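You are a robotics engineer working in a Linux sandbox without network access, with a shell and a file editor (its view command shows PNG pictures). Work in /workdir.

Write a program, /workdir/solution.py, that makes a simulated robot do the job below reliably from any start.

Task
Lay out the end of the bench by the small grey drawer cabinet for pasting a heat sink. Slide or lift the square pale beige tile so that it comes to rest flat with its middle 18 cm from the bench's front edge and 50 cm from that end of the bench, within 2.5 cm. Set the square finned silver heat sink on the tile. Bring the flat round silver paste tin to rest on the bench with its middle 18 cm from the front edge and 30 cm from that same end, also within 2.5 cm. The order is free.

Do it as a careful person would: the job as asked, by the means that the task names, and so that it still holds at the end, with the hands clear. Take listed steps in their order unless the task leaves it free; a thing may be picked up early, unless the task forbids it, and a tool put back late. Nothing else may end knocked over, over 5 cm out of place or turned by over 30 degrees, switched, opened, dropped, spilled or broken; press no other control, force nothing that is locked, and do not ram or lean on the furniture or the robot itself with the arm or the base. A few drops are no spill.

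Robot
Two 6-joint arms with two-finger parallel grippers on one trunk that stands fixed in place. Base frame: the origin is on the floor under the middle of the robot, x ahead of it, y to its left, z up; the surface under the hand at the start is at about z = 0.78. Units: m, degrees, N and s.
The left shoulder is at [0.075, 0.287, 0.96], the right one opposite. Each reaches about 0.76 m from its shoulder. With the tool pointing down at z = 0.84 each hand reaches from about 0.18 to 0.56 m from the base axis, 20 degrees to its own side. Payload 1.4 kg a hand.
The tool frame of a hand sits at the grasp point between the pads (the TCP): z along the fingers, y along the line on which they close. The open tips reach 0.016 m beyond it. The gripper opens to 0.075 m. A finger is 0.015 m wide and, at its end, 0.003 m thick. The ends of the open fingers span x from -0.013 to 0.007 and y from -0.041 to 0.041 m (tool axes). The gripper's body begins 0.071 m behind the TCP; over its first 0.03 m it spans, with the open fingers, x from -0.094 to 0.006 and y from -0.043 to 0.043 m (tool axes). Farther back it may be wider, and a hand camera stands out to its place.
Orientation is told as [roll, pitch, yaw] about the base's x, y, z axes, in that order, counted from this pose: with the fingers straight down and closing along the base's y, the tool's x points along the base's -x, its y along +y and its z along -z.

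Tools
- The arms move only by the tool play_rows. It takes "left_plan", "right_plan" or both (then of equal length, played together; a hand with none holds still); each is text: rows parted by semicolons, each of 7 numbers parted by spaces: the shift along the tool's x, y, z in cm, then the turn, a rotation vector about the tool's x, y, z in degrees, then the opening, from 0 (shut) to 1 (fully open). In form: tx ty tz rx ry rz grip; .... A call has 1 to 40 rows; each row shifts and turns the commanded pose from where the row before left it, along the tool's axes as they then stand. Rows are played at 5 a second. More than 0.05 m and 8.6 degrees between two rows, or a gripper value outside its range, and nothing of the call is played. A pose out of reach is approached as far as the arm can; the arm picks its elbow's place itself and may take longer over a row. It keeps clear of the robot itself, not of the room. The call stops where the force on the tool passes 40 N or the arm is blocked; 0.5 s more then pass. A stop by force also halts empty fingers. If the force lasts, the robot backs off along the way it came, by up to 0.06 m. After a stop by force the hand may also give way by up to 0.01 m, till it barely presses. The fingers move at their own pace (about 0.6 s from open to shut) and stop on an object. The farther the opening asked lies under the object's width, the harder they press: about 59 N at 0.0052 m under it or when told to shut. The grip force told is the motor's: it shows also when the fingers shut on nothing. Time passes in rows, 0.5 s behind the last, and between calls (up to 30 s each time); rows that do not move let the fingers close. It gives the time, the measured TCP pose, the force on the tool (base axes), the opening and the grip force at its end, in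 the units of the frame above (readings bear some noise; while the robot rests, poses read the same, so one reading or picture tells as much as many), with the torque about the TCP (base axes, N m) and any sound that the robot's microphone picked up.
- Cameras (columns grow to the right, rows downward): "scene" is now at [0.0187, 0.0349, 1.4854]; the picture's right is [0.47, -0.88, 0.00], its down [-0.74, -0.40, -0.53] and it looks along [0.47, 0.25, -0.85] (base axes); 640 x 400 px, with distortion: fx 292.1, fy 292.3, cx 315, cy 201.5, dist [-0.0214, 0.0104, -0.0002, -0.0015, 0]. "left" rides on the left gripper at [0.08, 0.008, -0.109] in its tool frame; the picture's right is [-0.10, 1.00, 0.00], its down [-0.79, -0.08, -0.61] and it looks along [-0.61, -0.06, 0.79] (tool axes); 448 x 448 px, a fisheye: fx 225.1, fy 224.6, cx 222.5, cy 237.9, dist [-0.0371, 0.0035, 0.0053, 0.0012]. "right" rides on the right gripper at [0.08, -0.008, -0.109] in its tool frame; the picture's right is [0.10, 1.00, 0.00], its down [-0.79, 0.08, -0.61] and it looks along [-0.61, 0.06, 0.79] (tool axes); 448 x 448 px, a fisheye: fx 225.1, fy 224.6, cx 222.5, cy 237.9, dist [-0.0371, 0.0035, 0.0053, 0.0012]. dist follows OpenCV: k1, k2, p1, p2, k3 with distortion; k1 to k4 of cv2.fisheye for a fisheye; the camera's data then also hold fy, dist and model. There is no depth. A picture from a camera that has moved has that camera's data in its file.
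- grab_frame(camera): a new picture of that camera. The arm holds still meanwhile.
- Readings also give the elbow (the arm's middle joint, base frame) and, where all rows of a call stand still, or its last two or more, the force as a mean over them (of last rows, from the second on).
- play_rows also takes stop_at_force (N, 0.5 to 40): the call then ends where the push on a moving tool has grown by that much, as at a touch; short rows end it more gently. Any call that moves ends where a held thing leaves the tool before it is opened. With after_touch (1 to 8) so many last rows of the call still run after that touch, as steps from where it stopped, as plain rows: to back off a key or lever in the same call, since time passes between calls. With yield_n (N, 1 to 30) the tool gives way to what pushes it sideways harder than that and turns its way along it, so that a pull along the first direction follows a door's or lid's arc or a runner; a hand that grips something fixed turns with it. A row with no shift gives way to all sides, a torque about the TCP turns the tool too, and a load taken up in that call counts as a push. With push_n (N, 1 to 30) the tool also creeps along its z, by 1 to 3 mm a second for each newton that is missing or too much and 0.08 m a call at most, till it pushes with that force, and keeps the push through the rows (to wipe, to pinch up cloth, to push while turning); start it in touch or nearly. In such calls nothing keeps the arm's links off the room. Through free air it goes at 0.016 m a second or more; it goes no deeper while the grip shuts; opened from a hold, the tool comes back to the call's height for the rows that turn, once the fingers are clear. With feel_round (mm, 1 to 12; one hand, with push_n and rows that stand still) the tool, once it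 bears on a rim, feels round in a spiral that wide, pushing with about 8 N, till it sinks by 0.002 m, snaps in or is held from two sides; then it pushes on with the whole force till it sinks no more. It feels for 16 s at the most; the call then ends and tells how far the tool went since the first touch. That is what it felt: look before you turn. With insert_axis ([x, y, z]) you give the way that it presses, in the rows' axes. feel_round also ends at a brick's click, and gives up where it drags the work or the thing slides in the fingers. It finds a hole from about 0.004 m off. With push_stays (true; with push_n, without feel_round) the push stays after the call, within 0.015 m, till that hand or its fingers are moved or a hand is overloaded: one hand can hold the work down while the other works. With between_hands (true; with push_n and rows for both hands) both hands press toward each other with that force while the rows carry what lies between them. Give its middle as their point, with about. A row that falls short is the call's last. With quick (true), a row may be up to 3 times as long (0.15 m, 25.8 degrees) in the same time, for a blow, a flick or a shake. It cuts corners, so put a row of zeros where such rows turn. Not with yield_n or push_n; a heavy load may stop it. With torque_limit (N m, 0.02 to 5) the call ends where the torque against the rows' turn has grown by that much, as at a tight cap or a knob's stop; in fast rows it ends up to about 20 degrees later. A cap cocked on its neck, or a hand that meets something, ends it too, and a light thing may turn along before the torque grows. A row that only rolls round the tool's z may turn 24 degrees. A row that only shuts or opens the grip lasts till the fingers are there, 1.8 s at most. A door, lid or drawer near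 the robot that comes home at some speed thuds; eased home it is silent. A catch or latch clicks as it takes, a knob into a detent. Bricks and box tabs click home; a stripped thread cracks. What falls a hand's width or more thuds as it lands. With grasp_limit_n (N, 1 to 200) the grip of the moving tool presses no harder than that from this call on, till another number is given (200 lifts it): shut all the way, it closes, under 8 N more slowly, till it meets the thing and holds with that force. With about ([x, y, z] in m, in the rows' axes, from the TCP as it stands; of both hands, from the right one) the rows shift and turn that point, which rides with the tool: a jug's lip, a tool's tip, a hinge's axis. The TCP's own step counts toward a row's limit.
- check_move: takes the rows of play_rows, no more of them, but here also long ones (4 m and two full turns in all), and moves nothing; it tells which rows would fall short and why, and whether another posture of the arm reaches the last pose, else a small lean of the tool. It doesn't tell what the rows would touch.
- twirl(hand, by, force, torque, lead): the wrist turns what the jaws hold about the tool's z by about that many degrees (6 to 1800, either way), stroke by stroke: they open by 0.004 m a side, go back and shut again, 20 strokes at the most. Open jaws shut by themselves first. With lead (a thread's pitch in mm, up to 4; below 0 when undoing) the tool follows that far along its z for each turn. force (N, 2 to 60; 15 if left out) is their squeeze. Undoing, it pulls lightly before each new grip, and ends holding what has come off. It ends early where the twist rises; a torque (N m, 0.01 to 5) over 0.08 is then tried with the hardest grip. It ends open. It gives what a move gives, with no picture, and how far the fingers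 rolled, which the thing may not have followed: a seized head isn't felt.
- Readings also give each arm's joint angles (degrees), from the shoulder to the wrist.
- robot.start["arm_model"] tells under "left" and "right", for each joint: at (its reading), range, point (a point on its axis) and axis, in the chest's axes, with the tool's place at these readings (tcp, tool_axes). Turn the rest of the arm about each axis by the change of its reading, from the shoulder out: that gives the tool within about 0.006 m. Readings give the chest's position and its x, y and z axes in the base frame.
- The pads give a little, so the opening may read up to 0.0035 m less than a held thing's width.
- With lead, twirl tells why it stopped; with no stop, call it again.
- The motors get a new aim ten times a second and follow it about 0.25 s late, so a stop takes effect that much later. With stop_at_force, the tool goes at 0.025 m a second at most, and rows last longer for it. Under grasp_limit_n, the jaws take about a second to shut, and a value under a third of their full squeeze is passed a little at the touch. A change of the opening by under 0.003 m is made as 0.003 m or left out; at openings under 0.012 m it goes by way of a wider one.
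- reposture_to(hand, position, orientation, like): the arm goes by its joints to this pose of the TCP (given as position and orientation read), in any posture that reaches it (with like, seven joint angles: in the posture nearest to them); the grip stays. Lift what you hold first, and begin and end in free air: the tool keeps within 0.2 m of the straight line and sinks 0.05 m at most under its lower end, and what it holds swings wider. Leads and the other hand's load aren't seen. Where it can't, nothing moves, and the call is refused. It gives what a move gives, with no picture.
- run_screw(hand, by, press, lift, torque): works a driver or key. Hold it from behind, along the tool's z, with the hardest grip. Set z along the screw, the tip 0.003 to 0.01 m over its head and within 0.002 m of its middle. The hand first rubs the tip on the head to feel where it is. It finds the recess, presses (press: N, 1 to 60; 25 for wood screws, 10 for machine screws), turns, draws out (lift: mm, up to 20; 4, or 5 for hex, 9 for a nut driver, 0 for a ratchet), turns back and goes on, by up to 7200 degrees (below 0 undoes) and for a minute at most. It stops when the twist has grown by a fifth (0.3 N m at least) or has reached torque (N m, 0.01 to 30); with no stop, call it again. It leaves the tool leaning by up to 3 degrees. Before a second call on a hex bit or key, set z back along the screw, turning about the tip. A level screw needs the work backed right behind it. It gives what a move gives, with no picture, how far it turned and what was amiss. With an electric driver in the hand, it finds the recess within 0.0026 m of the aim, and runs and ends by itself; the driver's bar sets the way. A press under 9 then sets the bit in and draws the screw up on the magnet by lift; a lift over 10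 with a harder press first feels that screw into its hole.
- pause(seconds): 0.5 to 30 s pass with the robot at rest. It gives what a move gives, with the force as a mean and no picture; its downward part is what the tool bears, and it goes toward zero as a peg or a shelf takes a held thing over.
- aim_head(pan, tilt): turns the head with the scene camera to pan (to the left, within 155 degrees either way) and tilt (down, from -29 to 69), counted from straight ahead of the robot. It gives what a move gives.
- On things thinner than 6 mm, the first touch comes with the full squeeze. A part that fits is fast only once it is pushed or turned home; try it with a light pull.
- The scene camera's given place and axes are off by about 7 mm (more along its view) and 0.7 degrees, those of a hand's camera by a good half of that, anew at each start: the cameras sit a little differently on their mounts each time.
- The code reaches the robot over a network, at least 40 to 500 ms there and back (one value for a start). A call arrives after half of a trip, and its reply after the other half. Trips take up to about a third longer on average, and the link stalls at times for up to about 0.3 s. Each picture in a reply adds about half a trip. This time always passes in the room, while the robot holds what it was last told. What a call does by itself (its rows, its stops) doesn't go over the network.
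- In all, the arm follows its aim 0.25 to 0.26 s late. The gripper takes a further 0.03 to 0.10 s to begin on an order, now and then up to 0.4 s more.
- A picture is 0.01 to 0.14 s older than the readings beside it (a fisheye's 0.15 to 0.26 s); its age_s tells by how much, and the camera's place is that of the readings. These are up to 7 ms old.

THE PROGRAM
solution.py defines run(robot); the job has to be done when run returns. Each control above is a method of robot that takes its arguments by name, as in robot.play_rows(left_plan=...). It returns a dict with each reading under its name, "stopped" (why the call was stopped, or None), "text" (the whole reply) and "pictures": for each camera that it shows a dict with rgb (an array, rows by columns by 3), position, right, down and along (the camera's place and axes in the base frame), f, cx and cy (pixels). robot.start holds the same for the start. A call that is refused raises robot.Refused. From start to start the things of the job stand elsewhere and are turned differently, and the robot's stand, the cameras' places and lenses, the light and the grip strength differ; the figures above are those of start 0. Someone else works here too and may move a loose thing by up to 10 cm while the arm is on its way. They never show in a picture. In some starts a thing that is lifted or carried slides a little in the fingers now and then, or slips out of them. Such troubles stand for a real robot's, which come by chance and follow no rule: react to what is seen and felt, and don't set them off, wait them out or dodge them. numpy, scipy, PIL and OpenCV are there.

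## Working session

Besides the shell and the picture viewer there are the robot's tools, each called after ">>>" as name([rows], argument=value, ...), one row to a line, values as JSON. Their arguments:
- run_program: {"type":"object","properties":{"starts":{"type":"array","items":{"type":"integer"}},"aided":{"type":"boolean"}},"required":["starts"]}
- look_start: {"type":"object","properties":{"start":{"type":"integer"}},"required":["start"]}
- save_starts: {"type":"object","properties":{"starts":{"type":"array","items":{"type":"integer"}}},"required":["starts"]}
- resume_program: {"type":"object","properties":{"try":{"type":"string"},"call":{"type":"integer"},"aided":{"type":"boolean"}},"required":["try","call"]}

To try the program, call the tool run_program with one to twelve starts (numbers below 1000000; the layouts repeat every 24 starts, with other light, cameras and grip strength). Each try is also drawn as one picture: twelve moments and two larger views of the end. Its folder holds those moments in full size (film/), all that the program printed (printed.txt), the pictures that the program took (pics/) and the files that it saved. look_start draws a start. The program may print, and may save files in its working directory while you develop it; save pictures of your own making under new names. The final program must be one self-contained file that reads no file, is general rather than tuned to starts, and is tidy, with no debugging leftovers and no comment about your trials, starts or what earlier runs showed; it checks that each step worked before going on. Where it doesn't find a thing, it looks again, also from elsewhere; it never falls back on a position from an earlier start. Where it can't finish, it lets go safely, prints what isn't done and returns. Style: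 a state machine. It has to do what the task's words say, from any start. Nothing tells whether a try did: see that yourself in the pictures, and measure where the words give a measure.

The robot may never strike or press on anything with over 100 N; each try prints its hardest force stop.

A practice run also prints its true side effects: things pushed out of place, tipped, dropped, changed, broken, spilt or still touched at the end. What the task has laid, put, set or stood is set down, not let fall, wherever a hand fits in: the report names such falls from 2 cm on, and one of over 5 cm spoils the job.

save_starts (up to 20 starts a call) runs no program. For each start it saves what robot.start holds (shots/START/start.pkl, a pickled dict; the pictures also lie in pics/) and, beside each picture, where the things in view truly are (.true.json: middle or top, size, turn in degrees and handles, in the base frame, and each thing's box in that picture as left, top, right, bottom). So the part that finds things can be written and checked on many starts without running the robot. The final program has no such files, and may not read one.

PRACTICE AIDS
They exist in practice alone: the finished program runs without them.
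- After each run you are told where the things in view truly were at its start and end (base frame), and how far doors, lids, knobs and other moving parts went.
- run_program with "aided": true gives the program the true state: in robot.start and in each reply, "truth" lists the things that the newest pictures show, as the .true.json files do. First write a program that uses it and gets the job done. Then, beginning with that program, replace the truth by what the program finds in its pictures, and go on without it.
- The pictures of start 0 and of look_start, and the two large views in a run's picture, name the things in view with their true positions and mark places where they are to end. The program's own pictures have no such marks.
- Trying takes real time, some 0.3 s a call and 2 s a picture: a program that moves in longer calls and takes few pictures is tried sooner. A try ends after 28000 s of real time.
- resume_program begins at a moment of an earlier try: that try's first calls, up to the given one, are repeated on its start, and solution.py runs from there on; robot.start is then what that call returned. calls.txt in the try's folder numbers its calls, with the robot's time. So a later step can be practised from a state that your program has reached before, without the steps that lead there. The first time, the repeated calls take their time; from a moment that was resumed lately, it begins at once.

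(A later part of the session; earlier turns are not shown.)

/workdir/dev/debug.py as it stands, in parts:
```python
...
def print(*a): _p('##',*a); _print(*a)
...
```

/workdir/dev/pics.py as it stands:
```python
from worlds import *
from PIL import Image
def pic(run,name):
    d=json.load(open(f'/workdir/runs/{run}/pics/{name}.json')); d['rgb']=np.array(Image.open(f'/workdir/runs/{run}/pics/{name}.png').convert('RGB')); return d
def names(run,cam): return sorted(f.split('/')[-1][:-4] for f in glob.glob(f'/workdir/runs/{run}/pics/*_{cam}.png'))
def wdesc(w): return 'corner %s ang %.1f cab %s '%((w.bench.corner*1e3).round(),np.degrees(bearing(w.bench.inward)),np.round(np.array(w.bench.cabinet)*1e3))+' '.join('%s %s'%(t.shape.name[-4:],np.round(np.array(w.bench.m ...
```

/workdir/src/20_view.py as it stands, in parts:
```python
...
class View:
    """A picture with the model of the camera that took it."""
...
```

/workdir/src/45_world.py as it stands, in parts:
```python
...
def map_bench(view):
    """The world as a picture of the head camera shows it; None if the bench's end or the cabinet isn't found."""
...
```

>>> run_program(starts=[73,74,75,76,77,78,79,80,81,82,83,84])

```text
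start 73: the program ran to its end; ended at 123 s after 83 calls; force stops 0; side effects: none; picture: runs/032_start73/film.png
truly, at the start (base frame, m): ceramic tile middle [0.342, -0.006, 0.784], turned 139.0 degrees; repair bench middle [0.884, -1.06, 0.39], turned 180.0 degrees; spare heat sink middle [0.415, 0.141, 0.791], turned 122.0 degrees; thermal paste tin middle [0.475, 0.046, 0.789], turned -55.0 degrees; grey block battery middle [0.555, -0.288, 0.803], turned -172.0 degrees; job card middle [0.575, -0.11, 0.78], turned -99.0 degrees; button board middle [0.63, -0.22, 0.786], turned -163.0 degrees; purple block battery middle [0.618, -0.338, 0.803], turned 142.0 degrees; green block battery middle [0.655, -0.295, 0.803], turned -155.0 degrees; top left small parts cabinet drawer middle [0.605, 0.22, 1.028], slid to 0.0 (shut 0.0, open 0.125); second left small parts cabinet drawer middle [0.605, 0.22, 0.955], slid to 0.0 (shut 0.0, open 0.125); spare capacitor middle [0.61, 0.181, 0.872], turned 171.0 degrees; ink pad middle [0.69, -0.12, 0.785], turned -167.0 degrees; third left small parts cabinet drawer middle [0.605, 0.22, 0.882], slid to 0.0 (shut 0.0, open 0.125); paste spreader middle [0.6, -0.42, 0.784], turned 156.0 degrees; bottom left small parts cabinet drawer middle [0.605, 0.22, 0.809], slid to 0.0 (shut 0.0, open 0.125)
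truly, at the end (base frame, m): ceramic tile middle [0.419, -0.198, 0.784], turned 151.0 degrees; repair bench middle [0.884, -1.06, 0.39], turned 180.0 degrees; spare heat sink middle [0.418, -0.198, 0.799], turned 152.0 degrees; thermal paste tin middle [0.422, 0.006, 0.789], turned -54.0 degrees; top left small parts cabinet drawer middle [0.605, 0.22, 1.028], slid to 0.0 (shut 0.0, open 0.125); grey block battery middle [0.555, -0.288, 0.803], turned -172.0 degrees; second left small parts cabinet drawer middle [0.605, 0.22, 0.955], slid to 0.0 (shut 0.0, open 0.125); third left small parts cabinet drawer middle [0.605, 0.22, 0.882], slid to 0.0 (shut 0.0, open 0.125)
truly, parts that move: top left small parts cabinet drawer slides from 0 (shut) to 125 (open) mm: 0 at the start, 0 to 0 on the way, 0 at the end; second left small parts cabinet drawer slides from 0 (shut) to 125 (open) mm: 0 at the start, 0 to 0 on the way, 0 at the end; third left small parts cabinet drawer slides from 0 (shut) to 125 (open) mm: 0 at the start, 0 to 0 on the way, 0 at the end; bottom left small parts cabinet drawer slides from 0 (shut) to 125 (open) mm: 0 at the start, 0 to 0 on the way, 0 at the end; third second small parts cabinet drawer slides from 0 (shut) to 125 (open) mm: 0 at the start, 0 to 0 on the way, 0 at the end; bottom second small parts cabinet drawer slides from 0 (shut) to 125 (open) mm: 0 at the start, 0 to 0 on the way, 0 at the end; second second small parts cabinet drawer slides from 0 (shut) to 125 (open) mm: 0 at the start, 0 to 0 on the way, 0 at the end; test key slides from 0 (shut) to 2 (open) mm: -0 at the start, -0 to -0 on the way, -0 at the end

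start 74: the program ran to its end; ended at 156 s after 89 calls; force stops 0; side effects: none; picture: runs/032_start74/film.png
truly, at the start (base frame, m): ceramic tile middle [0.405, 0.049, 0.784], turned -117.0 degrees; repair bench middle [0.934, -1.01, 0.39], turned -180.0 degrees; spare heat sink middle [0.54, 0.194, 0.791], turned -116.0 degrees; thermal paste tin middle [0.575, 0.101, 0.789], turned -106.0 degrees; second left small parts cabinet drawer middle [0.655, 0.27, 0.955], slid to 0.0 (shut 0.0, open 0.125); top left small parts cabinet drawer middle [0.655, 0.27, 1.028], slid to 0.0 (shut 0.0, open 0.125); third left small parts cabinet drawer middle [0.655, 0.27, 0.882], slid to 0.0 (shut 0.0, open 0.125); job card middle [0.625, -0.06, 0.78], turned -99.0 degrees; grey block battery middle [0.605, -0.238, 0.803], turned -172.0 degrees; bottom left small parts cabinet drawer middle [0.655, 0.27, 0.809], slid to 0.0 (shut 0.0, open 0.125); button board middle [0.68, -0.17, 0.786], turned -163.0 degrees; second second small parts cabinet drawer middle [0.752, 0.27, 0.955], slid to 0.0 (shut 0.0, open 0.125); purple block battery middle [0.668, -0.288, 0.803], turned 142.0 degrees; top second small parts cabinet drawer middle [0.752, 0.27, 1.028], slid to 0.0 (shut 0.0, open 0.125); third second small parts cabinet drawer middle [0.752, 0.27, 0.882], slid to 0.0 (shut 0.0, open 0.125); green block battery middle [0.705, -0.245, 0.803], turned -155.0 degrees
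truly, at the end (base frame, m): ceramic tile middle [0.467, -0.132, 0.784], turned -108.0 degrees; repair bench middle [0.934, -1.01, 0.39], turned -180.0 degrees; spare heat sink middle [0.464, -0.132, 0.799], turned -111.0 degrees; thermal paste tin middle [0.468, 0.061, 0.789], turned -105.0 degrees
truly, parts that move: second left small parts cabinet drawer slides from 0 (shut) to 125 (open) mm: 0 at the start, 0 to 0 on the way, 0 at the end; top left small parts cabinet drawer slides from 0 (shut) to 125 (open) mm: 0 at the start, 0 to 0 on the way, 0 at the end; third left small parts cabinet drawer slides from 0 (shut) to 125 (open) mm: 0 at the start, 0 to 0 on the way, 0 at the end; bottom left small parts cabinet drawer slides from 0 (shut) to 125 (open) mm: 0 at the start, 0 to 0 on the way, 0 at the end; second second small parts cabinet drawer slides from 0 (shut) to 125 (open) mm: 0 at the start, 0 to 0 on the way, 0 at the end; top second small parts cabinet drawer slides from 0 (shut) to 125 (open) mm: 0 at the start, 0 to 0 on the way, 0 at the end; third second small parts cabinet drawer slides from 0 (shut) to 125 (open) mm: 0 at the start, 0 to 0 on the way, 0 at the end; bottom second small parts cabinet drawer slides from 0 (shut) to 125 (open) mm: 0 at the start, 0 to 0 on the way, 0 at the end
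Trouble in approach: the tile seems to have been moved

start 75: the program ran to its end; ended at 208 s after 131 calls; force stops 0; side effects: none; picture: runs/032_start75/film.png
truly, at the start (base frame, m): ceramic tile middle [0.333, 0.068, 0.784], turned 138.0 degrees; repair bench middle [0.884, -1.01, 0.39], turned -180.0 degrees; spare heat sink middle [0.439, 0.304, 0.791], turned -25.0 degrees; thermal paste tin middle [0.454, 0.177, 0.789], turned -54.0 degrees; top left small parts cabinet drawer middle [0.605, 0.27, 1.028], slid to 0.0 (shut 0.0, open 0.125); second left small parts cabinet drawer middle [0.605, 0.27, 0.955], slid to 0.0 (shut 0.0, open 0.125); third left small parts cabinet drawer middle [0.605, 0.27, 0.882], slid to 0.0 (shut 0.0, open 0.125); job card middle [0.575, -0.06, 0.78], turned -99.0 degrees; grey block battery middle [0.555, -0.238, 0.803], turned -172.0 degrees; bottom left small parts cabinet drawer middle [0.605, 0.27, 0.809], slid to 0.0 (shut 0.0, open 0.125); top second small parts cabinet drawer middle [0.702, 0.27, 1.028], slid to 0.0 (shut 0.0, open 0.125); second second small parts cabinet drawer middle [0.702, 0.27, 0.955], slid to 0.0 (shut 0.0, open 0.125); button board middle [0.63, -0.17, 0.786], turned -163.0 degrees
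truly, at the end (base frame, m): ceramic tile middle [0.419, -0.129, 0.784], turned 139.0 degrees; repair bench middle [0.884, -1.01, 0.39], turned -180.0 degrees; spare heat sink middle [0.419, -0.13, 0.799], turned -132.0 degrees; thermal paste tin middle [0.412, 0.064, 0.789], turned -54.0 degrees; top left small parts cabinet drawer middle [0.605, 0.27, 1.028], slid to 0.0 (shut 0.0, open 0.125); second left small parts cabinet drawer middle [0.605, 0.27, 0.955], slid to 0.0 (shut 0.0, open 0.125); third left small parts cabinet drawer middle [0.605, 0.27, 0.882], slid to 0.0 (shut 0.0, open 0.125); spare capacitor middle [0.61, 0.231, 0.872], turned 171.0 degrees; grey block battery middle [0.555, -0.238, 0.803], turned -172.0 degrees
truly, parts that move: top left small parts cabinet drawer slides from 0 (shut) to 125 (open) mm: 0 at the start, 0 to 0 on the way, 0 at the end; second left small parts cabinet drawer slides from 0 (shut) to 125 (open) mm: 0 at the start, 0 to 0 on the way, 0 at the end; third left small parts cabinet drawer slides from 0 (shut) to 125 (open) mm: 0 at the start, 0 to 0 on the way, 0 at the end; bottom left small parts cabinet drawer slides from 0 (shut) to 125 (open) mm: 0 at the start, 0 to 0 on the way, 0 at the end; top second small parts cabinet drawer slides from 0 (shut) to 125 (open) mm: 0 at the start, 0 to 0 on the way, 0 at the end; second second small parts cabinet drawer slides from 0 (shut) to 125 (open) mm: 0 at the start, 0 to 0 on the way, 0 at the end; third second small parts cabinet drawer slides from 0 (shut) to 125 (open) mm: 0 at the start, 0 to 0 on the way, 0 at the end; bottom second small parts cabinet drawer slides from 0 (shut) to 125 (open) mm: 0 at the start, 0 to 0 on the way, 0 at the end
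Trouble in carry: stopped in row 7 (left hand): the held thing left the tool; the commanded pose is now the measured one

start 76: the program ran to its end; ended at 149 s after 92 calls; force stops 0; side effects: none; picture: runs/032_start76/film.png
truly, at the start (base frame, m): ceramic tile middle [0.477, -0.046, 0.784], turned 53.0 degrees; repair bench middle [0.934, -1.01, 0.39], turned 180.0 degrees; spare heat sink middle [0.556, 0.277, 0.791], turned 91.0 degrees; thermal paste tin middle [0.518, 0.13, 0.789], turned -142.0 degrees; top left small parts cabinet drawer middle [0.655, 0.27, 1.028], slid to 0.0 (shut 0.0, open 0.125); second left small parts cabinet drawer middle [0.655, 0.27, 0.955], slid to 0.0 (shut 0.0, open 0.125); spare capacitor middle [0.66, 0.231, 0.872], turned 171.0 degrees; third left small parts cabinet drawer middle [0.655, 0.27, 0.882], slid to 0.0 (shut 0.0, open 0.125); bottom left small parts cabinet drawer middle [0.655, 0.27, 0.809], slid to 0.0 (shut 0.0, open 0.125); grey block battery middle [0.605, -0.238, 0.803], turned -172.0 degrees; paste spreader middle [0.65, -0.37, 0.784], turned 156.0 degrees
truly, at the end (base frame, m): ceramic tile middle [0.473, -0.143, 0.784], turned 49.0 degrees; repair bench middle [0.934, -1.01, 0.39], turned 180.0 degrees; spare heat sink middle [0.473, -0.147, 0.799], turned 49.0 degrees; thermal paste tin middle [0.473, 0.054, 0.789], turned -135.0 degrees
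truly, parts that move: top left small parts cabinet drawer slides from 0 (shut) to 125 (open) mm: 0 at the start, 0 to 0 on the way, 0 at the end; second left small parts cabinet drawer slides from 0 (shut) to 125 (open) mm: 0 at the start, 0 to 0 on the way, 0 at the end; third left small parts cabinet drawer slides from 0 (shut) to 125 (open) mm: 0 at the start, 0 to 0 on the way, 0 at the end; bottom left small parts cabinet drawer slides from 0 (shut) to 125 (open) mm: 0 at the start, 0 to 0 on the way, 0 at the end; bottom second small parts cabinet drawer slides from 0 (shut) to 125 (open) mm: 0 at the start, 0 to 0 on the way, 0 at the end; third second small parts cabinet drawer slides from 0 (shut) to 125 (open) mm: 0 at the start, 0 to 0 on the way, 0 at the end; second second small parts cabinet drawer slides from 0 (shut) to 125 (open) mm: 0 at the start, 0 to 0 on the way, 0 at the end; top second small parts cabinet drawer slides from 0 (shut) to 125 (open) mm: 0 at the start, 0 to 0 on the way, 0 at the end
Trouble in approach: the hand met something on its way

start 77: the program ran to its end; ended at 170 s after 114 calls; force stops 0; side effects: none; picture: runs/032_start77/film.png
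truly, at the start (base frame, m): ceramic tile middle [0.346, 0.067, 0.784], turned 26.0 degrees; repair bench middle [0.884, -1.01, 0.39], turned -180.0 degrees; spare heat sink middle [0.493, 0.281, 0.791], turned -70.0 degrees; thermal paste tin middle [0.475, 0.166, 0.789], turned 19.0 degrees; second left small parts cabinet drawer middle [0.605, 0.27, 0.955], slid to 0.0 (shut 0.0, open 0.125); top left small parts cabinet drawer middle [0.605, 0.27, 1.028], slid to 0.0 (shut 0.0, open 0.125); third left small parts cabinet drawer middle [0.605, 0.27, 0.882], slid to 0.0 (shut 0.0, open 0.125); bottom left small parts cabinet drawer middle [0.605, 0.27, 0.809], slid to 0.0 (shut 0.0, open 0.125); job card middle [0.575, -0.06, 0.78], turned -99.0 degrees; second second small parts cabinet drawer middle [0.702, 0.27, 0.955], slid to 0.0 (shut 0.0, open 0.125); top second small parts cabinet drawer middle [0.702, 0.27, 1.028], slid to 0.0 (shut 0.0, open 0.125); third second small parts cabinet drawer middle [0.702, 0.27, 0.882], slid to 0.0 (shut 0.0, open 0.125); grey block battery middle [0.555, -0.238, 0.803], turned -172.0 degrees; bottom second small parts cabinet drawer middle [0.702, 0.27, 0.809], slid to 0.0 (shut 0.0, open 0.125); button board middle [0.63, -0.17, 0.786], turned -163.0 degrees
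truly, at the end (base frame, m): ceramic tile middle [0.416, -0.143, 0.784], turned 20.0 degrees; repair bench middle [0.884, -1.01, 0.39], turned -180.0 degrees; spare heat sink middle [0.416, -0.144, 0.799], turned -159.0 degrees; thermal paste tin middle [0.417, 0.059, 0.789], turned 19.0 degrees; top left small parts cabinet drawer middle [0.605, 0.27, 1.028], slid to 0.0 (shut 0.0, open 0.125); second left small parts cabinet drawer middle [0.605, 0.27, 0.955], slid to 0.0 (shut 0.0, open 0.125); third left small parts cabinet drawer middle [0.605, 0.27, 0.882], slid to 0.0 (shut 0.0, open 0.125); grey block battery middle [0.555, -0.238, 0.803], turned -172.0 degrees; spare capacitor middle [0.61, 0.231, 0.872], turned 171.0 degrees
truly, parts that move: second left small parts cabinet drawer slides from 0 (shut) to 125 (open) mm: 0 at the start, 0 to 0 on the way, 0 at the end; top left small parts cabinet drawer slides from 0 (shut) to 125 (open) mm: 0 at the start, 0 to 0 on the way, 0 at the end; third left small parts cabinet drawer slides from 0 (shut) to 125 (open) mm: 0 at the start, 0 to 0 on the way, 0 at the end; bottom left small parts cabinet drawer slides from 0 (shut) to 125 (open) mm: 0 at the start, 0 to 0 on the way, 0 at the end; second second small parts cabinet drawer slides from 0 (shut) to 125 (open) mm: 0 at the start, 0 to 0 on the way, 0 at the end; top second small parts cabinet drawer slides from 0 (shut) to 125 (open) mm: 0 at the start, 0 to 0 on the way, 0 at the end; third second small parts cabinet drawer slides from 0 (shut) to 125 (open) mm: 0 at the start, 0 to 0 on the way, 0 at the end; bottom second small parts cabinet drawer slides from 0 (shut) to 125 (open) mm: 0 at the start, 0 to 0 on the way, 0 at the end
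Trouble in carry: the heat sink has slid in the fingers
Trouble in carry: the heat sink has slid in the fingers

start 78: the program ran to its end; ended at 189 s after 103 calls; force stops 0; side effects: none; picture: runs/032_start78/film.png
truly, at the start (base frame, m): ceramic tile middle [0.291, -0.044, 0.784], turned -76.0 degrees; repair bench middle [0.884, -1.06, 0.39], turned 180.0 degrees; spare heat sink middle [0.501, 0.207, 0.791], turned -98.0 degrees; thermal paste tin middle [0.542, 0.03, 0.789], turned 9.0 degrees; second left small parts cabinet drawer middle [0.605, 0.22, 0.955], slid to 0.0 (shut 0.0, open 0.125); top left small parts cabinet drawer middle [0.605, 0.22, 1.028], slid to 0.0 (shut 0.0, open 0.125); job card middle [0.575, -0.11, 0.78], turned -99.0 degrees; third left small parts cabinet drawer middle [0.605, 0.22, 0.882], slid to 0.0 (shut 0.0, open 0.125); grey block battery middle [0.555, -0.288, 0.803], turned -172.0 degrees; bottom left small parts cabinet drawer middle [0.605, 0.22, 0.809], slid to 0.0 (shut 0.0, open 0.125); button board middle [0.63, -0.22, 0.786], turned -163.0 degrees; second second small parts cabinet drawer middle [0.702, 0.22, 0.955], slid to 0.0 (shut 0.0, open 0.125); top second small parts cabinet drawer middle [0.702, 0.22, 1.028], slid to 0.0 (shut 0.0, open 0.125); purple block battery middle [0.618, -0.338, 0.803], turned 142.0 degrees; ink pad middle [0.69, -0.12, 0.785], turned -167.0 degrees; green block battery middle [0.655, -0.295, 0.803], turned -155.0 degrees
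truly, at the end (base frame, m): ceramic tile middle [0.421, -0.195, 0.784], turned -86.0 degrees; repair bench middle [0.884, -1.06, 0.39], turned 180.0 degrees; spare heat sink middle [0.423, -0.198, 0.799], turned -170.0 degrees; thermal paste tin middle [0.422, 0.009, 0.789], turned 10.0 degrees; top left small parts cabinet drawer middle [0.605, 0.22, 1.028], slid to 0.0 (shut 0.0, open 0.125); grey block battery middle [0.555, -0.288, 0.803], turned -172.0 degrees; second left small parts cabinet drawer middle [0.605, 0.22, 0.955], slid to 0.0 (shut 0.0, open 0.125); third left small parts cabinet drawer middle [0.605, 0.22, 0.882], slid to 0.0 (shut 0.0, open 0.125)
truly, parts that move: second left small parts cabinet drawer slides from 0 (shut) to 125 (open) mm: 0 at the start, 0 to 0 on the way, 0 at the end; top left small parts cabinet drawer slides from 0 (shut) to 125 (open) mm: 0 at the start, 0 to 0 on the way, 0 at the end; third left small parts cabinet drawer slides from 0 (shut) to 125 (open) mm: 0 at the start, 0 to 0 on the way, 0 at the end; bottom left small parts cabinet drawer slides from 0 (shut) to 125 (open) mm: 0 at the start, 0 to 0 on the way, 0 at the end; second second small parts cabinet drawer slides from 0 (shut) to 125 (open) mm: 0 at the start, 0 to 0 on the way, 0 at the end; top second small parts cabinet drawer slides from 0 (shut) to 125 (open) mm: 0 at the start, 0 to 0 on the way, 0 at the end; third second small parts cabinet drawer slides from 0 (shut) to 125 (open) mm: 0 at the start, 0 to 0 on the way, 0 at the end; bottom second small parts cabinet drawer slides from 0 (shut) to 125 (open) mm: 0 at the start, 0 to 0 on the way, 0 at the end

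start 79: the program ran to its end; ended at 153 s after 96 calls; force stops 0; side effects: none; picture: runs/032_start79/film.png
truly, at the start (base frame, m): ceramic tile middle [0.407, 0.058, 0.784], turned 60.0 degrees; repair bench middle [0.884, -1.06, 0.39], turned 180.0 degrees; spare heat sink middle [0.485, 0.196, 0.791], turned -25.0 degrees; thermal paste tin middle [0.532, 0.043, 0.789], turned 78.0 degrees; top left small parts cabinet drawer middle [0.605, 0.22, 1.028], slid to 0.0 (shut 0.0, open 0.125); second left small parts cabinet drawer middle [0.605, 0.22, 0.955], slid to 0.0 (shut 0.0, open 0.125); third left small parts cabinet drawer middle [0.605, 0.22, 0.882], slid to 0.0 (shut 0.0, open 0.125); job card middle [0.575, -0.11, 0.78], turned -99.0 degrees; top second small parts cabinet drawer middle [0.702, 0.22, 1.028], slid to 0.0 (shut 0.0, open 0.125); second second small parts cabinet drawer middle [0.702, 0.22, 0.955], slid to 0.0 (shut 0.0, open 0.125); grey block battery middle [0.555, -0.288, 0.803], turned -172.0 degrees; third second small parts cabinet drawer middle [0.702, 0.22, 0.882], slid to 0.0 (shut 0.0, open 0.125); bottom second small parts cabinet drawer middle [0.702, 0.22, 0.809], slid to 0.0 (shut 0.0, open 0.125)
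truly, at the end (base frame, m): ceramic tile middle [0.416, -0.192, 0.784], turned 56.0 degrees; repair bench middle [0.884, -1.06, 0.39], turned 180.0 degrees; spare heat sink middle [0.417, -0.192, 0.799], turned -37.0 degrees; thermal paste tin middle [0.419, 0.011, 0.789], turned 79.0 degrees; top left small parts cabinet drawer middle [0.605, 0.22, 1.028], slid to 0.0 (shut 0.0, open 0.125); grey block battery middle [0.555, -0.288, 0.803], turned -172.0 degrees; second left small parts cabinet drawer middle [0.605, 0.22, 0.955], slid to 0.0 (shut 0.0, open 0.125); third left small parts cabinet drawer middle [0.605, 0.22, 0.882], slid to 0.0 (shut 0.0, open 0.125)
truly, parts that move: top left small parts cabinet drawer slides from 0 (shut) to 125 (open) mm: 0 at the start, 0 to 0 on the way, 0 at the end; second left small parts cabinet drawer slides from 0 (shut) to 125 (open) mm: 0 at the start, 0 to 0 on the way, 0 at the end; third left small parts cabinet drawer slides from 0 (shut) to 125 (open) mm: 0 at the start, 0 to 0 on the way, 0 at the end; top second small parts cabinet drawer slides from 0 (shut) to 125 (open) mm: 0 at the start, 0 to 0 on the way, 0 at the end; second second small parts cabinet drawer slides from 0 (shut) to 125 (open) mm: 0 at the start, 0 to 0 on the way, 0 at the end; third second small parts cabinet drawer slides from 0 (shut) to 125 (open) mm: 0 at the start, 0 to 0 on the way, 0 at the end; bottom second small parts cabinet drawer slides from 0 (shut) to 125 (open) mm: 0 at the start, 0 to 0 on the way, 0 at the end; bottom left small parts cabinet drawer slides from 0 (shut) to 125 (open) mm: 0 at the start, 0 to 0 on the way, 0 at the end

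start 80: the program ran to its end; ended at 239 s after 149 calls; force stops 0; side effects: none; picture: runs/032_start80/film.png
truly, at the start (base frame, m): ceramic tile middle [0.413, -0.017, 0.784], turned -66.0 degrees; repair bench middle [0.984, -1.06, 0.39], turned -180.0 degrees; spare heat sink middle [0.598, 0.275, 0.791], turned -84.0 degrees; thermal paste tin middle [0.601, 0.056, 0.789], turned 154.0 degrees; second left small parts cabinet drawer middle [0.705, 0.22, 0.955], slid to 0.0 (shut 0.0, open 0.125); top left small parts cabinet drawer middle [0.705, 0.22, 1.028], slid to 0.0 (shut 0.0, open 0.125); third left small parts cabinet drawer middle [0.705, 0.22, 0.882], slid to 0.0 (shut 0.0, open 0.125); bottom left small parts cabinet drawer middle [0.705, 0.22, 0.809], slid to 0.0 (shut 0.0, open 0.125); job card middle [0.675, -0.11, 0.78], turned -99.0 degrees; grey block battery middle [0.655, -0.288, 0.803], turned -172.0 degrees
truly, at the end (base frame, m): ceramic tile middle [0.516, -0.188, 0.784], turned -61.0 degrees; repair bench middle [0.984, -1.06, 0.39], turned -180.0 degrees; spare heat sink middle [0.517, -0.188, 0.799], turned -152.0 degrees; thermal paste tin middle [0.519, 0.009, 0.789], turned 154.0 degrees
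truly, parts that move: second left small parts cabinet drawer slides from 0 (shut) to 125 (open) mm: 0 at the start, 0 to 0 on the way, 0 at the end; top left small parts cabinet drawer slides from 0 (shut) to 125 (open) mm: 0 at the start, 0 to 0 on the way, 0 at the end; third left small parts cabinet drawer slides from 0 (shut) to 125 (open) mm: 0 at the start, 0 to 0 on the way, 0 at the end; bottom left small parts cabinet drawer slides from 0 (shut) to 125 (open) mm: 0 at the start, 0 to 0 on the way, 0 at the end; cooling fan rotor turns from 0 (shut) to 360 (open) degrees: -0 at the start, -0 to -0 on the way, -0 at the end; third second small parts cabinet drawer slides from 0 (shut) to 125 (open) mm: 0 at the start, 0 to 0 on the way, 0 at the end; bottom second small parts cabinet drawer slides from 0 (shut) to 125 (open) mm: 0 at the start, 0 to 0 on the way, 0 at the end; second second small parts cabinet drawer slides from 0 (shut) to 125 (open) mm: 0 at the start, 0 to 0 on the way, 0 at the end
Trouble in approach: the heat sink seems to have been moved

start 81: the program ran to its end; ended at 265 s after 141 calls; force stops 0; side effects: none; picture: runs/032_start81/film.png
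truly, at the start (base frame, m): ceramic tile middle [0.363, -0.003, 0.784], turned -24.0 degrees; repair bench middle [0.934, -1.06, 0.39], turned 180.0 degrees; spare heat sink middle [0.52, 0.247, 0.791], turned 145.0 degrees; thermal paste tin middle [0.606, 0.088, 0.789], turned -18.0 degrees; top left small parts cabinet drawer middle [0.655, 0.22, 1.028], slid to 0.0 (shut 0.0, open 0.125); job card middle [0.625, -0.11, 0.78], turned -99.0 degrees; second left small parts cabinet drawer middle [0.655, 0.22, 0.955], slid to 0.0 (shut 0.0, open 0.125); grey block battery middle [0.605, -0.288, 0.803], turned -172.0 degrees; third left small parts cabinet drawer middle [0.655, 0.22, 0.882], slid to 0.0 (shut 0.0, open 0.125); bottom left small parts cabinet drawer middle [0.655, 0.22, 0.809], slid to 0.0 (shut 0.0, open 0.125); button board middle [0.68, -0.22, 0.786], turned -163.0 degrees; purple block battery middle [0.668, -0.338, 0.803], turned 142.0 degrees
truly, at the end (base frame, m): ceramic tile middle [0.471, -0.194, 0.784], turned -20.0 degrees; repair bench middle [0.934, -1.06, 0.39], turned 180.0 degrees; spare heat sink middle [0.473, -0.193, 0.799], turned 161.0 degrees; thermal paste tin middle [0.476, 0.004, 0.789], turned -24.0 degrees
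truly, parts that move: top left small parts cabinet drawer slides from 0 (shut) to 125 (open) mm: 0 at the start, 0 to 0 on the way, 0 at the end; second left small parts cabinet drawer slides from 0 (shut) to 125 (open) mm: 0 at the start, 0 to 0 on the way, 0 at the end; third left small parts cabinet drawer slides from 0 (shut) to 125 (open) mm: 0 at the start, 0 to 0 on the way, 0 at the end; bottom left small parts cabinet drawer slides from 0 (shut) to 125 (open) mm: 0 at the start, 0 to 0 on the way, 0 at the end; bottom second small parts cabinet drawer slides from 0 (shut) to 125 (open) mm: 0 at the start, 0 to 0 on the way, 0 at the end; third second small parts cabinet drawer slides from 0 (shut) to 125 (open) mm: 0 at the start, 0 to 0 on the way, 0 at the end; second second small parts cabinet drawer slides from 0 (shut) to 125 (open) mm: 0 at the start, 0 to 0 on the way, 0 at the end; top second small parts cabinet drawer slides from 0 (shut) to 125 (open) mm: 0 at the start, 0 to 0 on the way, 0 at the end
Trouble in carry: the heat sink has slid in the fingers
Trouble in carry: stopped in row 7 (right hand): the held thing left the tool; the commanded pose is now the measured one
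Trouble in approach: this way is out of reach

start 82: the program ran to its end; ended at 193 s after 105 calls; force stops 0; side effects: none; picture: runs/032_start82/film.png
truly, at the start (base frame, m): ceramic tile middle [0.388, 0.103, 0.784], turned -33.0 degrees; repair bench middle [0.934, -1.06, 0.39], turned 180.0 degrees; spare heat sink middle [0.525, 0.216, 0.791], turned -174.0 degrees; thermal paste tin middle [0.545, 0.026, 0.789], turned -176.0 degrees; second left small parts cabinet drawer middle [0.655, 0.22, 0.955], slid to 0.0 (shut 0.0, open 0.125); top left small parts cabinet drawer middle [0.655, 0.22, 1.028], slid to 0.0 (shut 0.0, open 0.125); third left small parts cabinet drawer middle [0.655, 0.22, 0.882], slid to 0.0 (shut 0.0, open 0.125); job card middle [0.625, -0.11, 0.78], turned -99.0 degrees; grey block battery middle [0.605, -0.288, 0.803], turned -172.0 degrees; bottom left small parts cabinet drawer middle [0.655, 0.22, 0.809], slid to 0.0 (shut 0.0, open 0.125); button board middle [0.68, -0.22, 0.786], turned -163.0 degrees; purple block battery middle [0.668, -0.338, 0.803], turned 142.0 degrees
truly, at the end (base frame, m): ceramic tile middle [0.467, -0.185, 0.784], turned -32.0 degrees; repair bench middle [0.934, -1.06, 0.39], turned 180.0 degrees; spare heat sink middle [0.467, -0.186, 0.799], turned 144.0 degrees; thermal paste tin middle [0.465, 0.011, 0.789], turned -163.0 degrees
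truly, parts that move: second left small parts cabinet drawer slides from 0 (shut) to 125 (open) mm: 0 at the start, 0 to 0 on the way, 0 at the end; top left small parts cabinet drawer slides from 0 (shut) to 125 (open) mm: 0 at the start, 0 to 0 on the way, 0 at the end; third left small parts cabinet drawer slides from 0 (shut) to 125 (open) mm: 0 at the start, 0 to 0 on the way, 0 at the end; bottom left small parts cabinet drawer slides from 0 (shut) to 125 (open) mm: 0 at the start, 0 to 0 on the way, 0 at the end; third second small parts cabinet drawer slides from 0 (shut) to 125 (open) mm: 0 at the start, 0 to 0 on the way, 0 at the end; bottom second small parts cabinet drawer slides from 0 (shut) to 125 (open) mm: 0 at the start, 0 to 0 on the way, 0 at the end; second second small parts cabinet drawer slides from 0 (shut) to 125 (open) mm: 0 at the start, 0 to 0 on the way, 0 at the end; top second small parts cabinet drawer slides from 0 (shut) to 125 (open) mm: 0 at the start, 0 to 0 on the way, 0 at the end

start 83: the program ran to its end; ended at 189 s after 112 calls; force stops 0; side effects: none; picture: runs/032_start83/film.png
truly, at the start (base frame, m): ceramic tile middle [0.45, -0.052, 0.784], turned -52.0 degrees; repair bench middle [0.934, -1.01, 0.39], turned -180.0 degrees; spare heat sink middle [0.465, 0.319, 0.791], turned -110.0 degrees; thermal paste tin middle [0.558, 0.249, 0.789], turned 160.0 degrees; top left small parts cabinet drawer middle [0.655, 0.27, 1.028], slid to 0.0 (shut 0.0, open 0.125); second left small parts cabinet drawer middle [0.655, 0.27, 0.955], slid to 0.0 (shut 0.0, open 0.125); third left small parts cabinet drawer middle [0.655, 0.27, 0.882], slid to 0.0 (shut 0.0, open 0.125); spare capacitor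 middle [0.66, 0.231, 0.872], turned 171.0 degrees; bottom left small parts cabinet drawer middle [0.655, 0.27, 0.809], slid to 0.0 (shut 0.0, open 0.125); grey block battery middle [0.605, -0.238, 0.803], turned -172.0 degrees; paste spreader middle [0.65, -0.37, 0.784], turned 156.0 degrees; purple block battery middle [0.668, -0.288, 0.803], turned 142.0 degrees; top second small parts cabinet drawer middle [0.752, 0.27, 1.028], slid to 0.0 (shut 0.0, open 0.125); second second small parts cabinet drawer middle [0.752, 0.27, 0.955], slid to 0.0 (shut 0.0, open 0.125)
truly, at the end (base frame, m): ceramic tile middle [0.469, -0.146, 0.784], turned -48.0 degrees; repair bench middle [0.934, -1.01, 0.39], turned -180.0 degrees; spare heat sink middle [0.47, -0.151, 0.799], turned 135.0 degrees; thermal paste tin middle [0.472, 0.058, 0.789], turned -175.0 degrees
truly, parts that move: top left small parts cabinet drawer slides from 0 (shut) to 125 (open) mm: 0 at the start, 0 to 0 on the way, 0 at the end; second left small parts cabinet drawer slides from 0 (shut) to 125 (open) mm: 0 at the start, 0 to 0 on the way, 0 at the end; third left small parts cabinet drawer slides from 0 (shut) to 125 (open) mm: 0 at the start, 0 to 0 on the way, 0 at the end; bottom left small parts cabinet drawer slides from 0 (shut) to 125 (open) mm: 0 at the start, 0 to 0 on the way, 0 at the end; top second small parts cabinet drawer slides from 0 (shut) to 125 (open) mm: 0 at the start, 0 to 0 on the way, 0 at the end; second second small parts cabinet drawer slides from 0 (shut) to 125 (open) mm: 0 at the start, 0 to 0 on the way, 0 at the end; third second small parts cabinet drawer slides from 0 (shut) to 125 (open) mm: 0 at the start, 0 to 0 on the way, 0 at the end; bottom second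 small parts cabinet drawer slides from 0 (shut) to 125 (open) mm: 0 at the start, 0 to 0 on the way, 0 at the end
Trouble in approach: the paste tin seems to have been moved

start 84: the program ran to its end; ended at 167 s after 110 calls; force stops 0; side effects: none; picture: runs/032_start84/film.png
truly, at the start (base frame, m): ceramic tile middle [0.319, -0.013, 0.784], turned 149.0 degrees; repair bench middle [0.884, -1.06, 0.39], turned 180.0 degrees; spare heat sink middle [0.429, 0.128, 0.791], turned 8.0 degrees; thermal paste tin middle [0.485, 0.023, 0.789], turned 65.0 degrees; second left small parts cabinet drawer middle [0.605, 0.22, 0.955], slid to 0.0 (shut 0.0, open 0.125); top left small parts cabinet drawer middle [0.605, 0.22, 1.028], slid to 0.0 (shut 0.0, open 0.125); third left small parts cabinet drawer middle [0.605, 0.22, 0.882], slid to 0.0 (shut 0.0, open 0.125); bottom left small parts cabinet drawer middle [0.605, 0.22, 0.809], slid to 0.0 (shut 0.0, open 0.125); job card middle [0.575, -0.11, 0.78], turned -99.0 degrees; second second small parts cabinet drawer middle [0.702, 0.22, 0.955], slid to 0.0 (shut 0.0, open 0.125); top second small parts cabinet drawer middle [0.702, 0.22, 1.028], slid to 0.0 (shut 0.0, open 0.125); grey block battery middle [0.555, -0.288, 0.803], turned -172.0 degrees; bottom second small parts cabinet drawer middle [0.702, 0.22, 0.809], slid to 0.0 (shut 0.0, open 0.125)
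truly, at the end (base frame, m): ceramic tile middle [0.416, -0.182, 0.784], turned 158.0 degrees; repair bench middle [0.884, -1.06, 0.39], turned 180.0 degrees; spare heat sink middle [0.419, -0.183, 0.799], turned -22.0 degrees; thermal paste tin middle [0.415, 0.009, 0.789], turned 66.0 degrees; top left small parts cabinet drawer middle [0.605, 0.22, 1.028], slid to 0.0 (shut 0.0, open 0.125); grey block battery middle [0.555, -0.288, 0.803], turned -172.0 degrees; second left small parts cabinet drawer middle [0.605, 0.22, 0.955], slid to 0.0 (shut 0.0, open 0.125); third left small parts cabinet drawer middle [0.605, 0.22, 0.882], slid to 0.0 (shut 0.0, open 0.125)
truly, parts that move: second left small parts cabinet drawer slides from 0 (shut) to 125 (open) mm: 0 at the start, 0 to 0 on the way, 0 at the end; top left small parts cabinet drawer slides from 0 (shut) to 125 (open) mm: 0 at the start, 0 to 0 on the way, 0 at the end; third left small parts cabinet drawer slides from 0 (shut) to 125 (open) mm: 0 at the start, 0 to 0 on the way, 0 at the end; bottom left small parts cabinet drawer slides from 0 (shut) to 125 (open) mm: 0 at the start, 0 to 0 on the way, 0 at the end; second second small parts cabinet drawer slides from 0 (shut) to 125 (open) mm: 0 at the start, 0 to 0 on the way, 0 at the end; top second small parts cabinet drawer slides from 0 (shut) to 125 (open) mm: 0 at the start, 0 to 0 on the way, 0 at the end; bottom second small parts cabinet drawer slides from 0 (shut) to 125 (open) mm: 0 at the start, 0 to 0 on the way, 0 at the end; third second small parts cabinet drawer slides from 0 (shut) to 125 (open) mm: 0 at the start, 0 to 0 on the way, 0 at the end
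```

View /workdir/runs/032_start76/film.png

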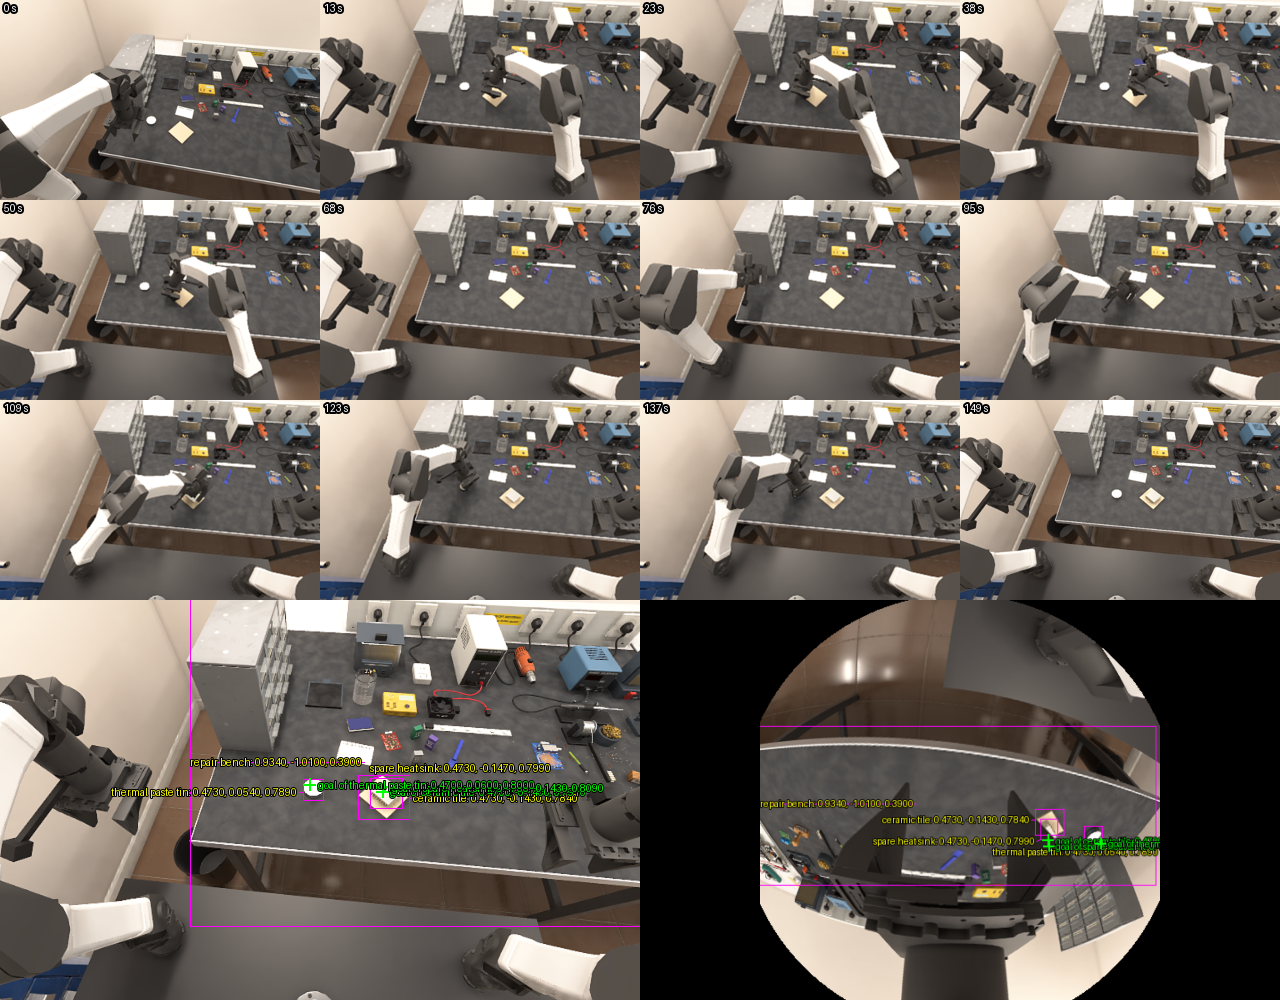

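```bash
cd /workdir && head -30 runs/032_start76/calls.txt | tr '\n' ';'; echo; ls runs/032_start76/pics | grep png | tr '\n' ' '; cd dev; python3 - <<'E'
from pics import *
for run in ('032_start76','032_start83'):
    for n in names(run,'scene')[1:]:
        w=map_bench(View(pic(run,n))); print(run,n,wdesc(w))
E
```

```text
1 3.6 s play_rows;2 5.4 s play_rows;3 6.7 s aim_head;4 6.8 s grab_frame;5 8.4 s check_move;6 12.9 s play_rows;7 13.0 s grab_frame;8 15.8 s play_rows;9 17.0 s play_rows;10 18.0 s play_rows;11 18.2 s grab_frame;12 20.0 s play_rows;13 21.1 s play_rows;14 21.2 s grab_frame;15 23.1 s play_rows;16 24.0 s play_rows;17 26.1 s play_rows;18 30.8 s play_rows;19 31.9 s aim_head;20 32.1 s grab_frame;21 33.6 s check_move;22 37.7 s play_rows;23 37.8 s grab_frame;24 40.6 s play_rows;25 40.8 s grab_frame;26 42.7 s play_rows;27 42.9 s grab_frame;28 45.0 s play_rows;29 45.1 s grab_frame;30 47.5 s play_rows;
000_left.png 000_right.png 000_scene.png 005_scene.png 009_right.png 014_right.png 017_right.png 025_scene.png 029_right.png 031_right.png 033_right.png 036_right.png 038_right.png 041_right.png 043_right.png 045_right.png 048_right.png 057_scene.png 061_left.png 063_left.png 074_left.png 077_left.png 088_scene.png 091_left.png 094_left.png 097_left.png 114_scene.png 032_start76 005_scene corner [285. 351.] ang -0.7 cab [310. 162.] sink [261.  82.]  tin [225. 226.] tile [184. 399.]
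032_start76 025_scene corner [285. 351.] ang -0.7 cab [304. 164.] sink [261.  82.]  tin [225. 226.] tile [184. 399.]
032_start76 057_scene corner [285. 351.] ang -0.7 cab [310. 162.] sink [261.  82.]  tin [225. 226.] tile [180. 494.]
032_start76 088_scene corner [285. 351.] ang -0.7 cab [306. 162.]  tin [225. 226.] tile [180. 495.] sink [180. 497.]
032_start76 114_scene corner [285. 351.] ang -0.7 cab [306. 162.]  tin [182. 300.] tile [180. 495.] sink [180. 497.]
032_start83 005_scene corner [292. 361.] ang -0.7 cab [314. 164.] sink [175.  40.]  tin [268. 110.] tile [160. 411.]
032_start83 037_scene corner [292. 361.] ang -0.7 cab [312. 164.] sink [175.  40.]  tin [268. 110.] tile [179. 505.]
032_start83 069_scene corner [292. 361.] ang -0.7 cab [312. 164.] sink [180. 509.]  tin [268. 110.] tile [179. 504.]
032_start83 084_scene corner [292. 360.] ang -0.7 cab [312. 164.]  tin [223.  43.] tile [179. 504.] sink [180. 509.]
032_start83 109_scene corner [292. 361.] ang -0.7 cab [312. 164.] sink [180. 509.]  tin [174. 307.] tile [179. 505.]
032_start83 138_scene corner [292. 361.] ang -0.7 cab [312. 164.]  tin [183. 301.] tile [179. 505.] sink [180. 510.]
```

```bash
cd /workdir && ls && wc -l solution.py && cat src/*.py | diff - solution.py && echo same
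```

```text
build.sh
dev
pics
runs
shots
solution.py
src
src_bak_026
start0
tab.py
v
1673 solution.py
same
```

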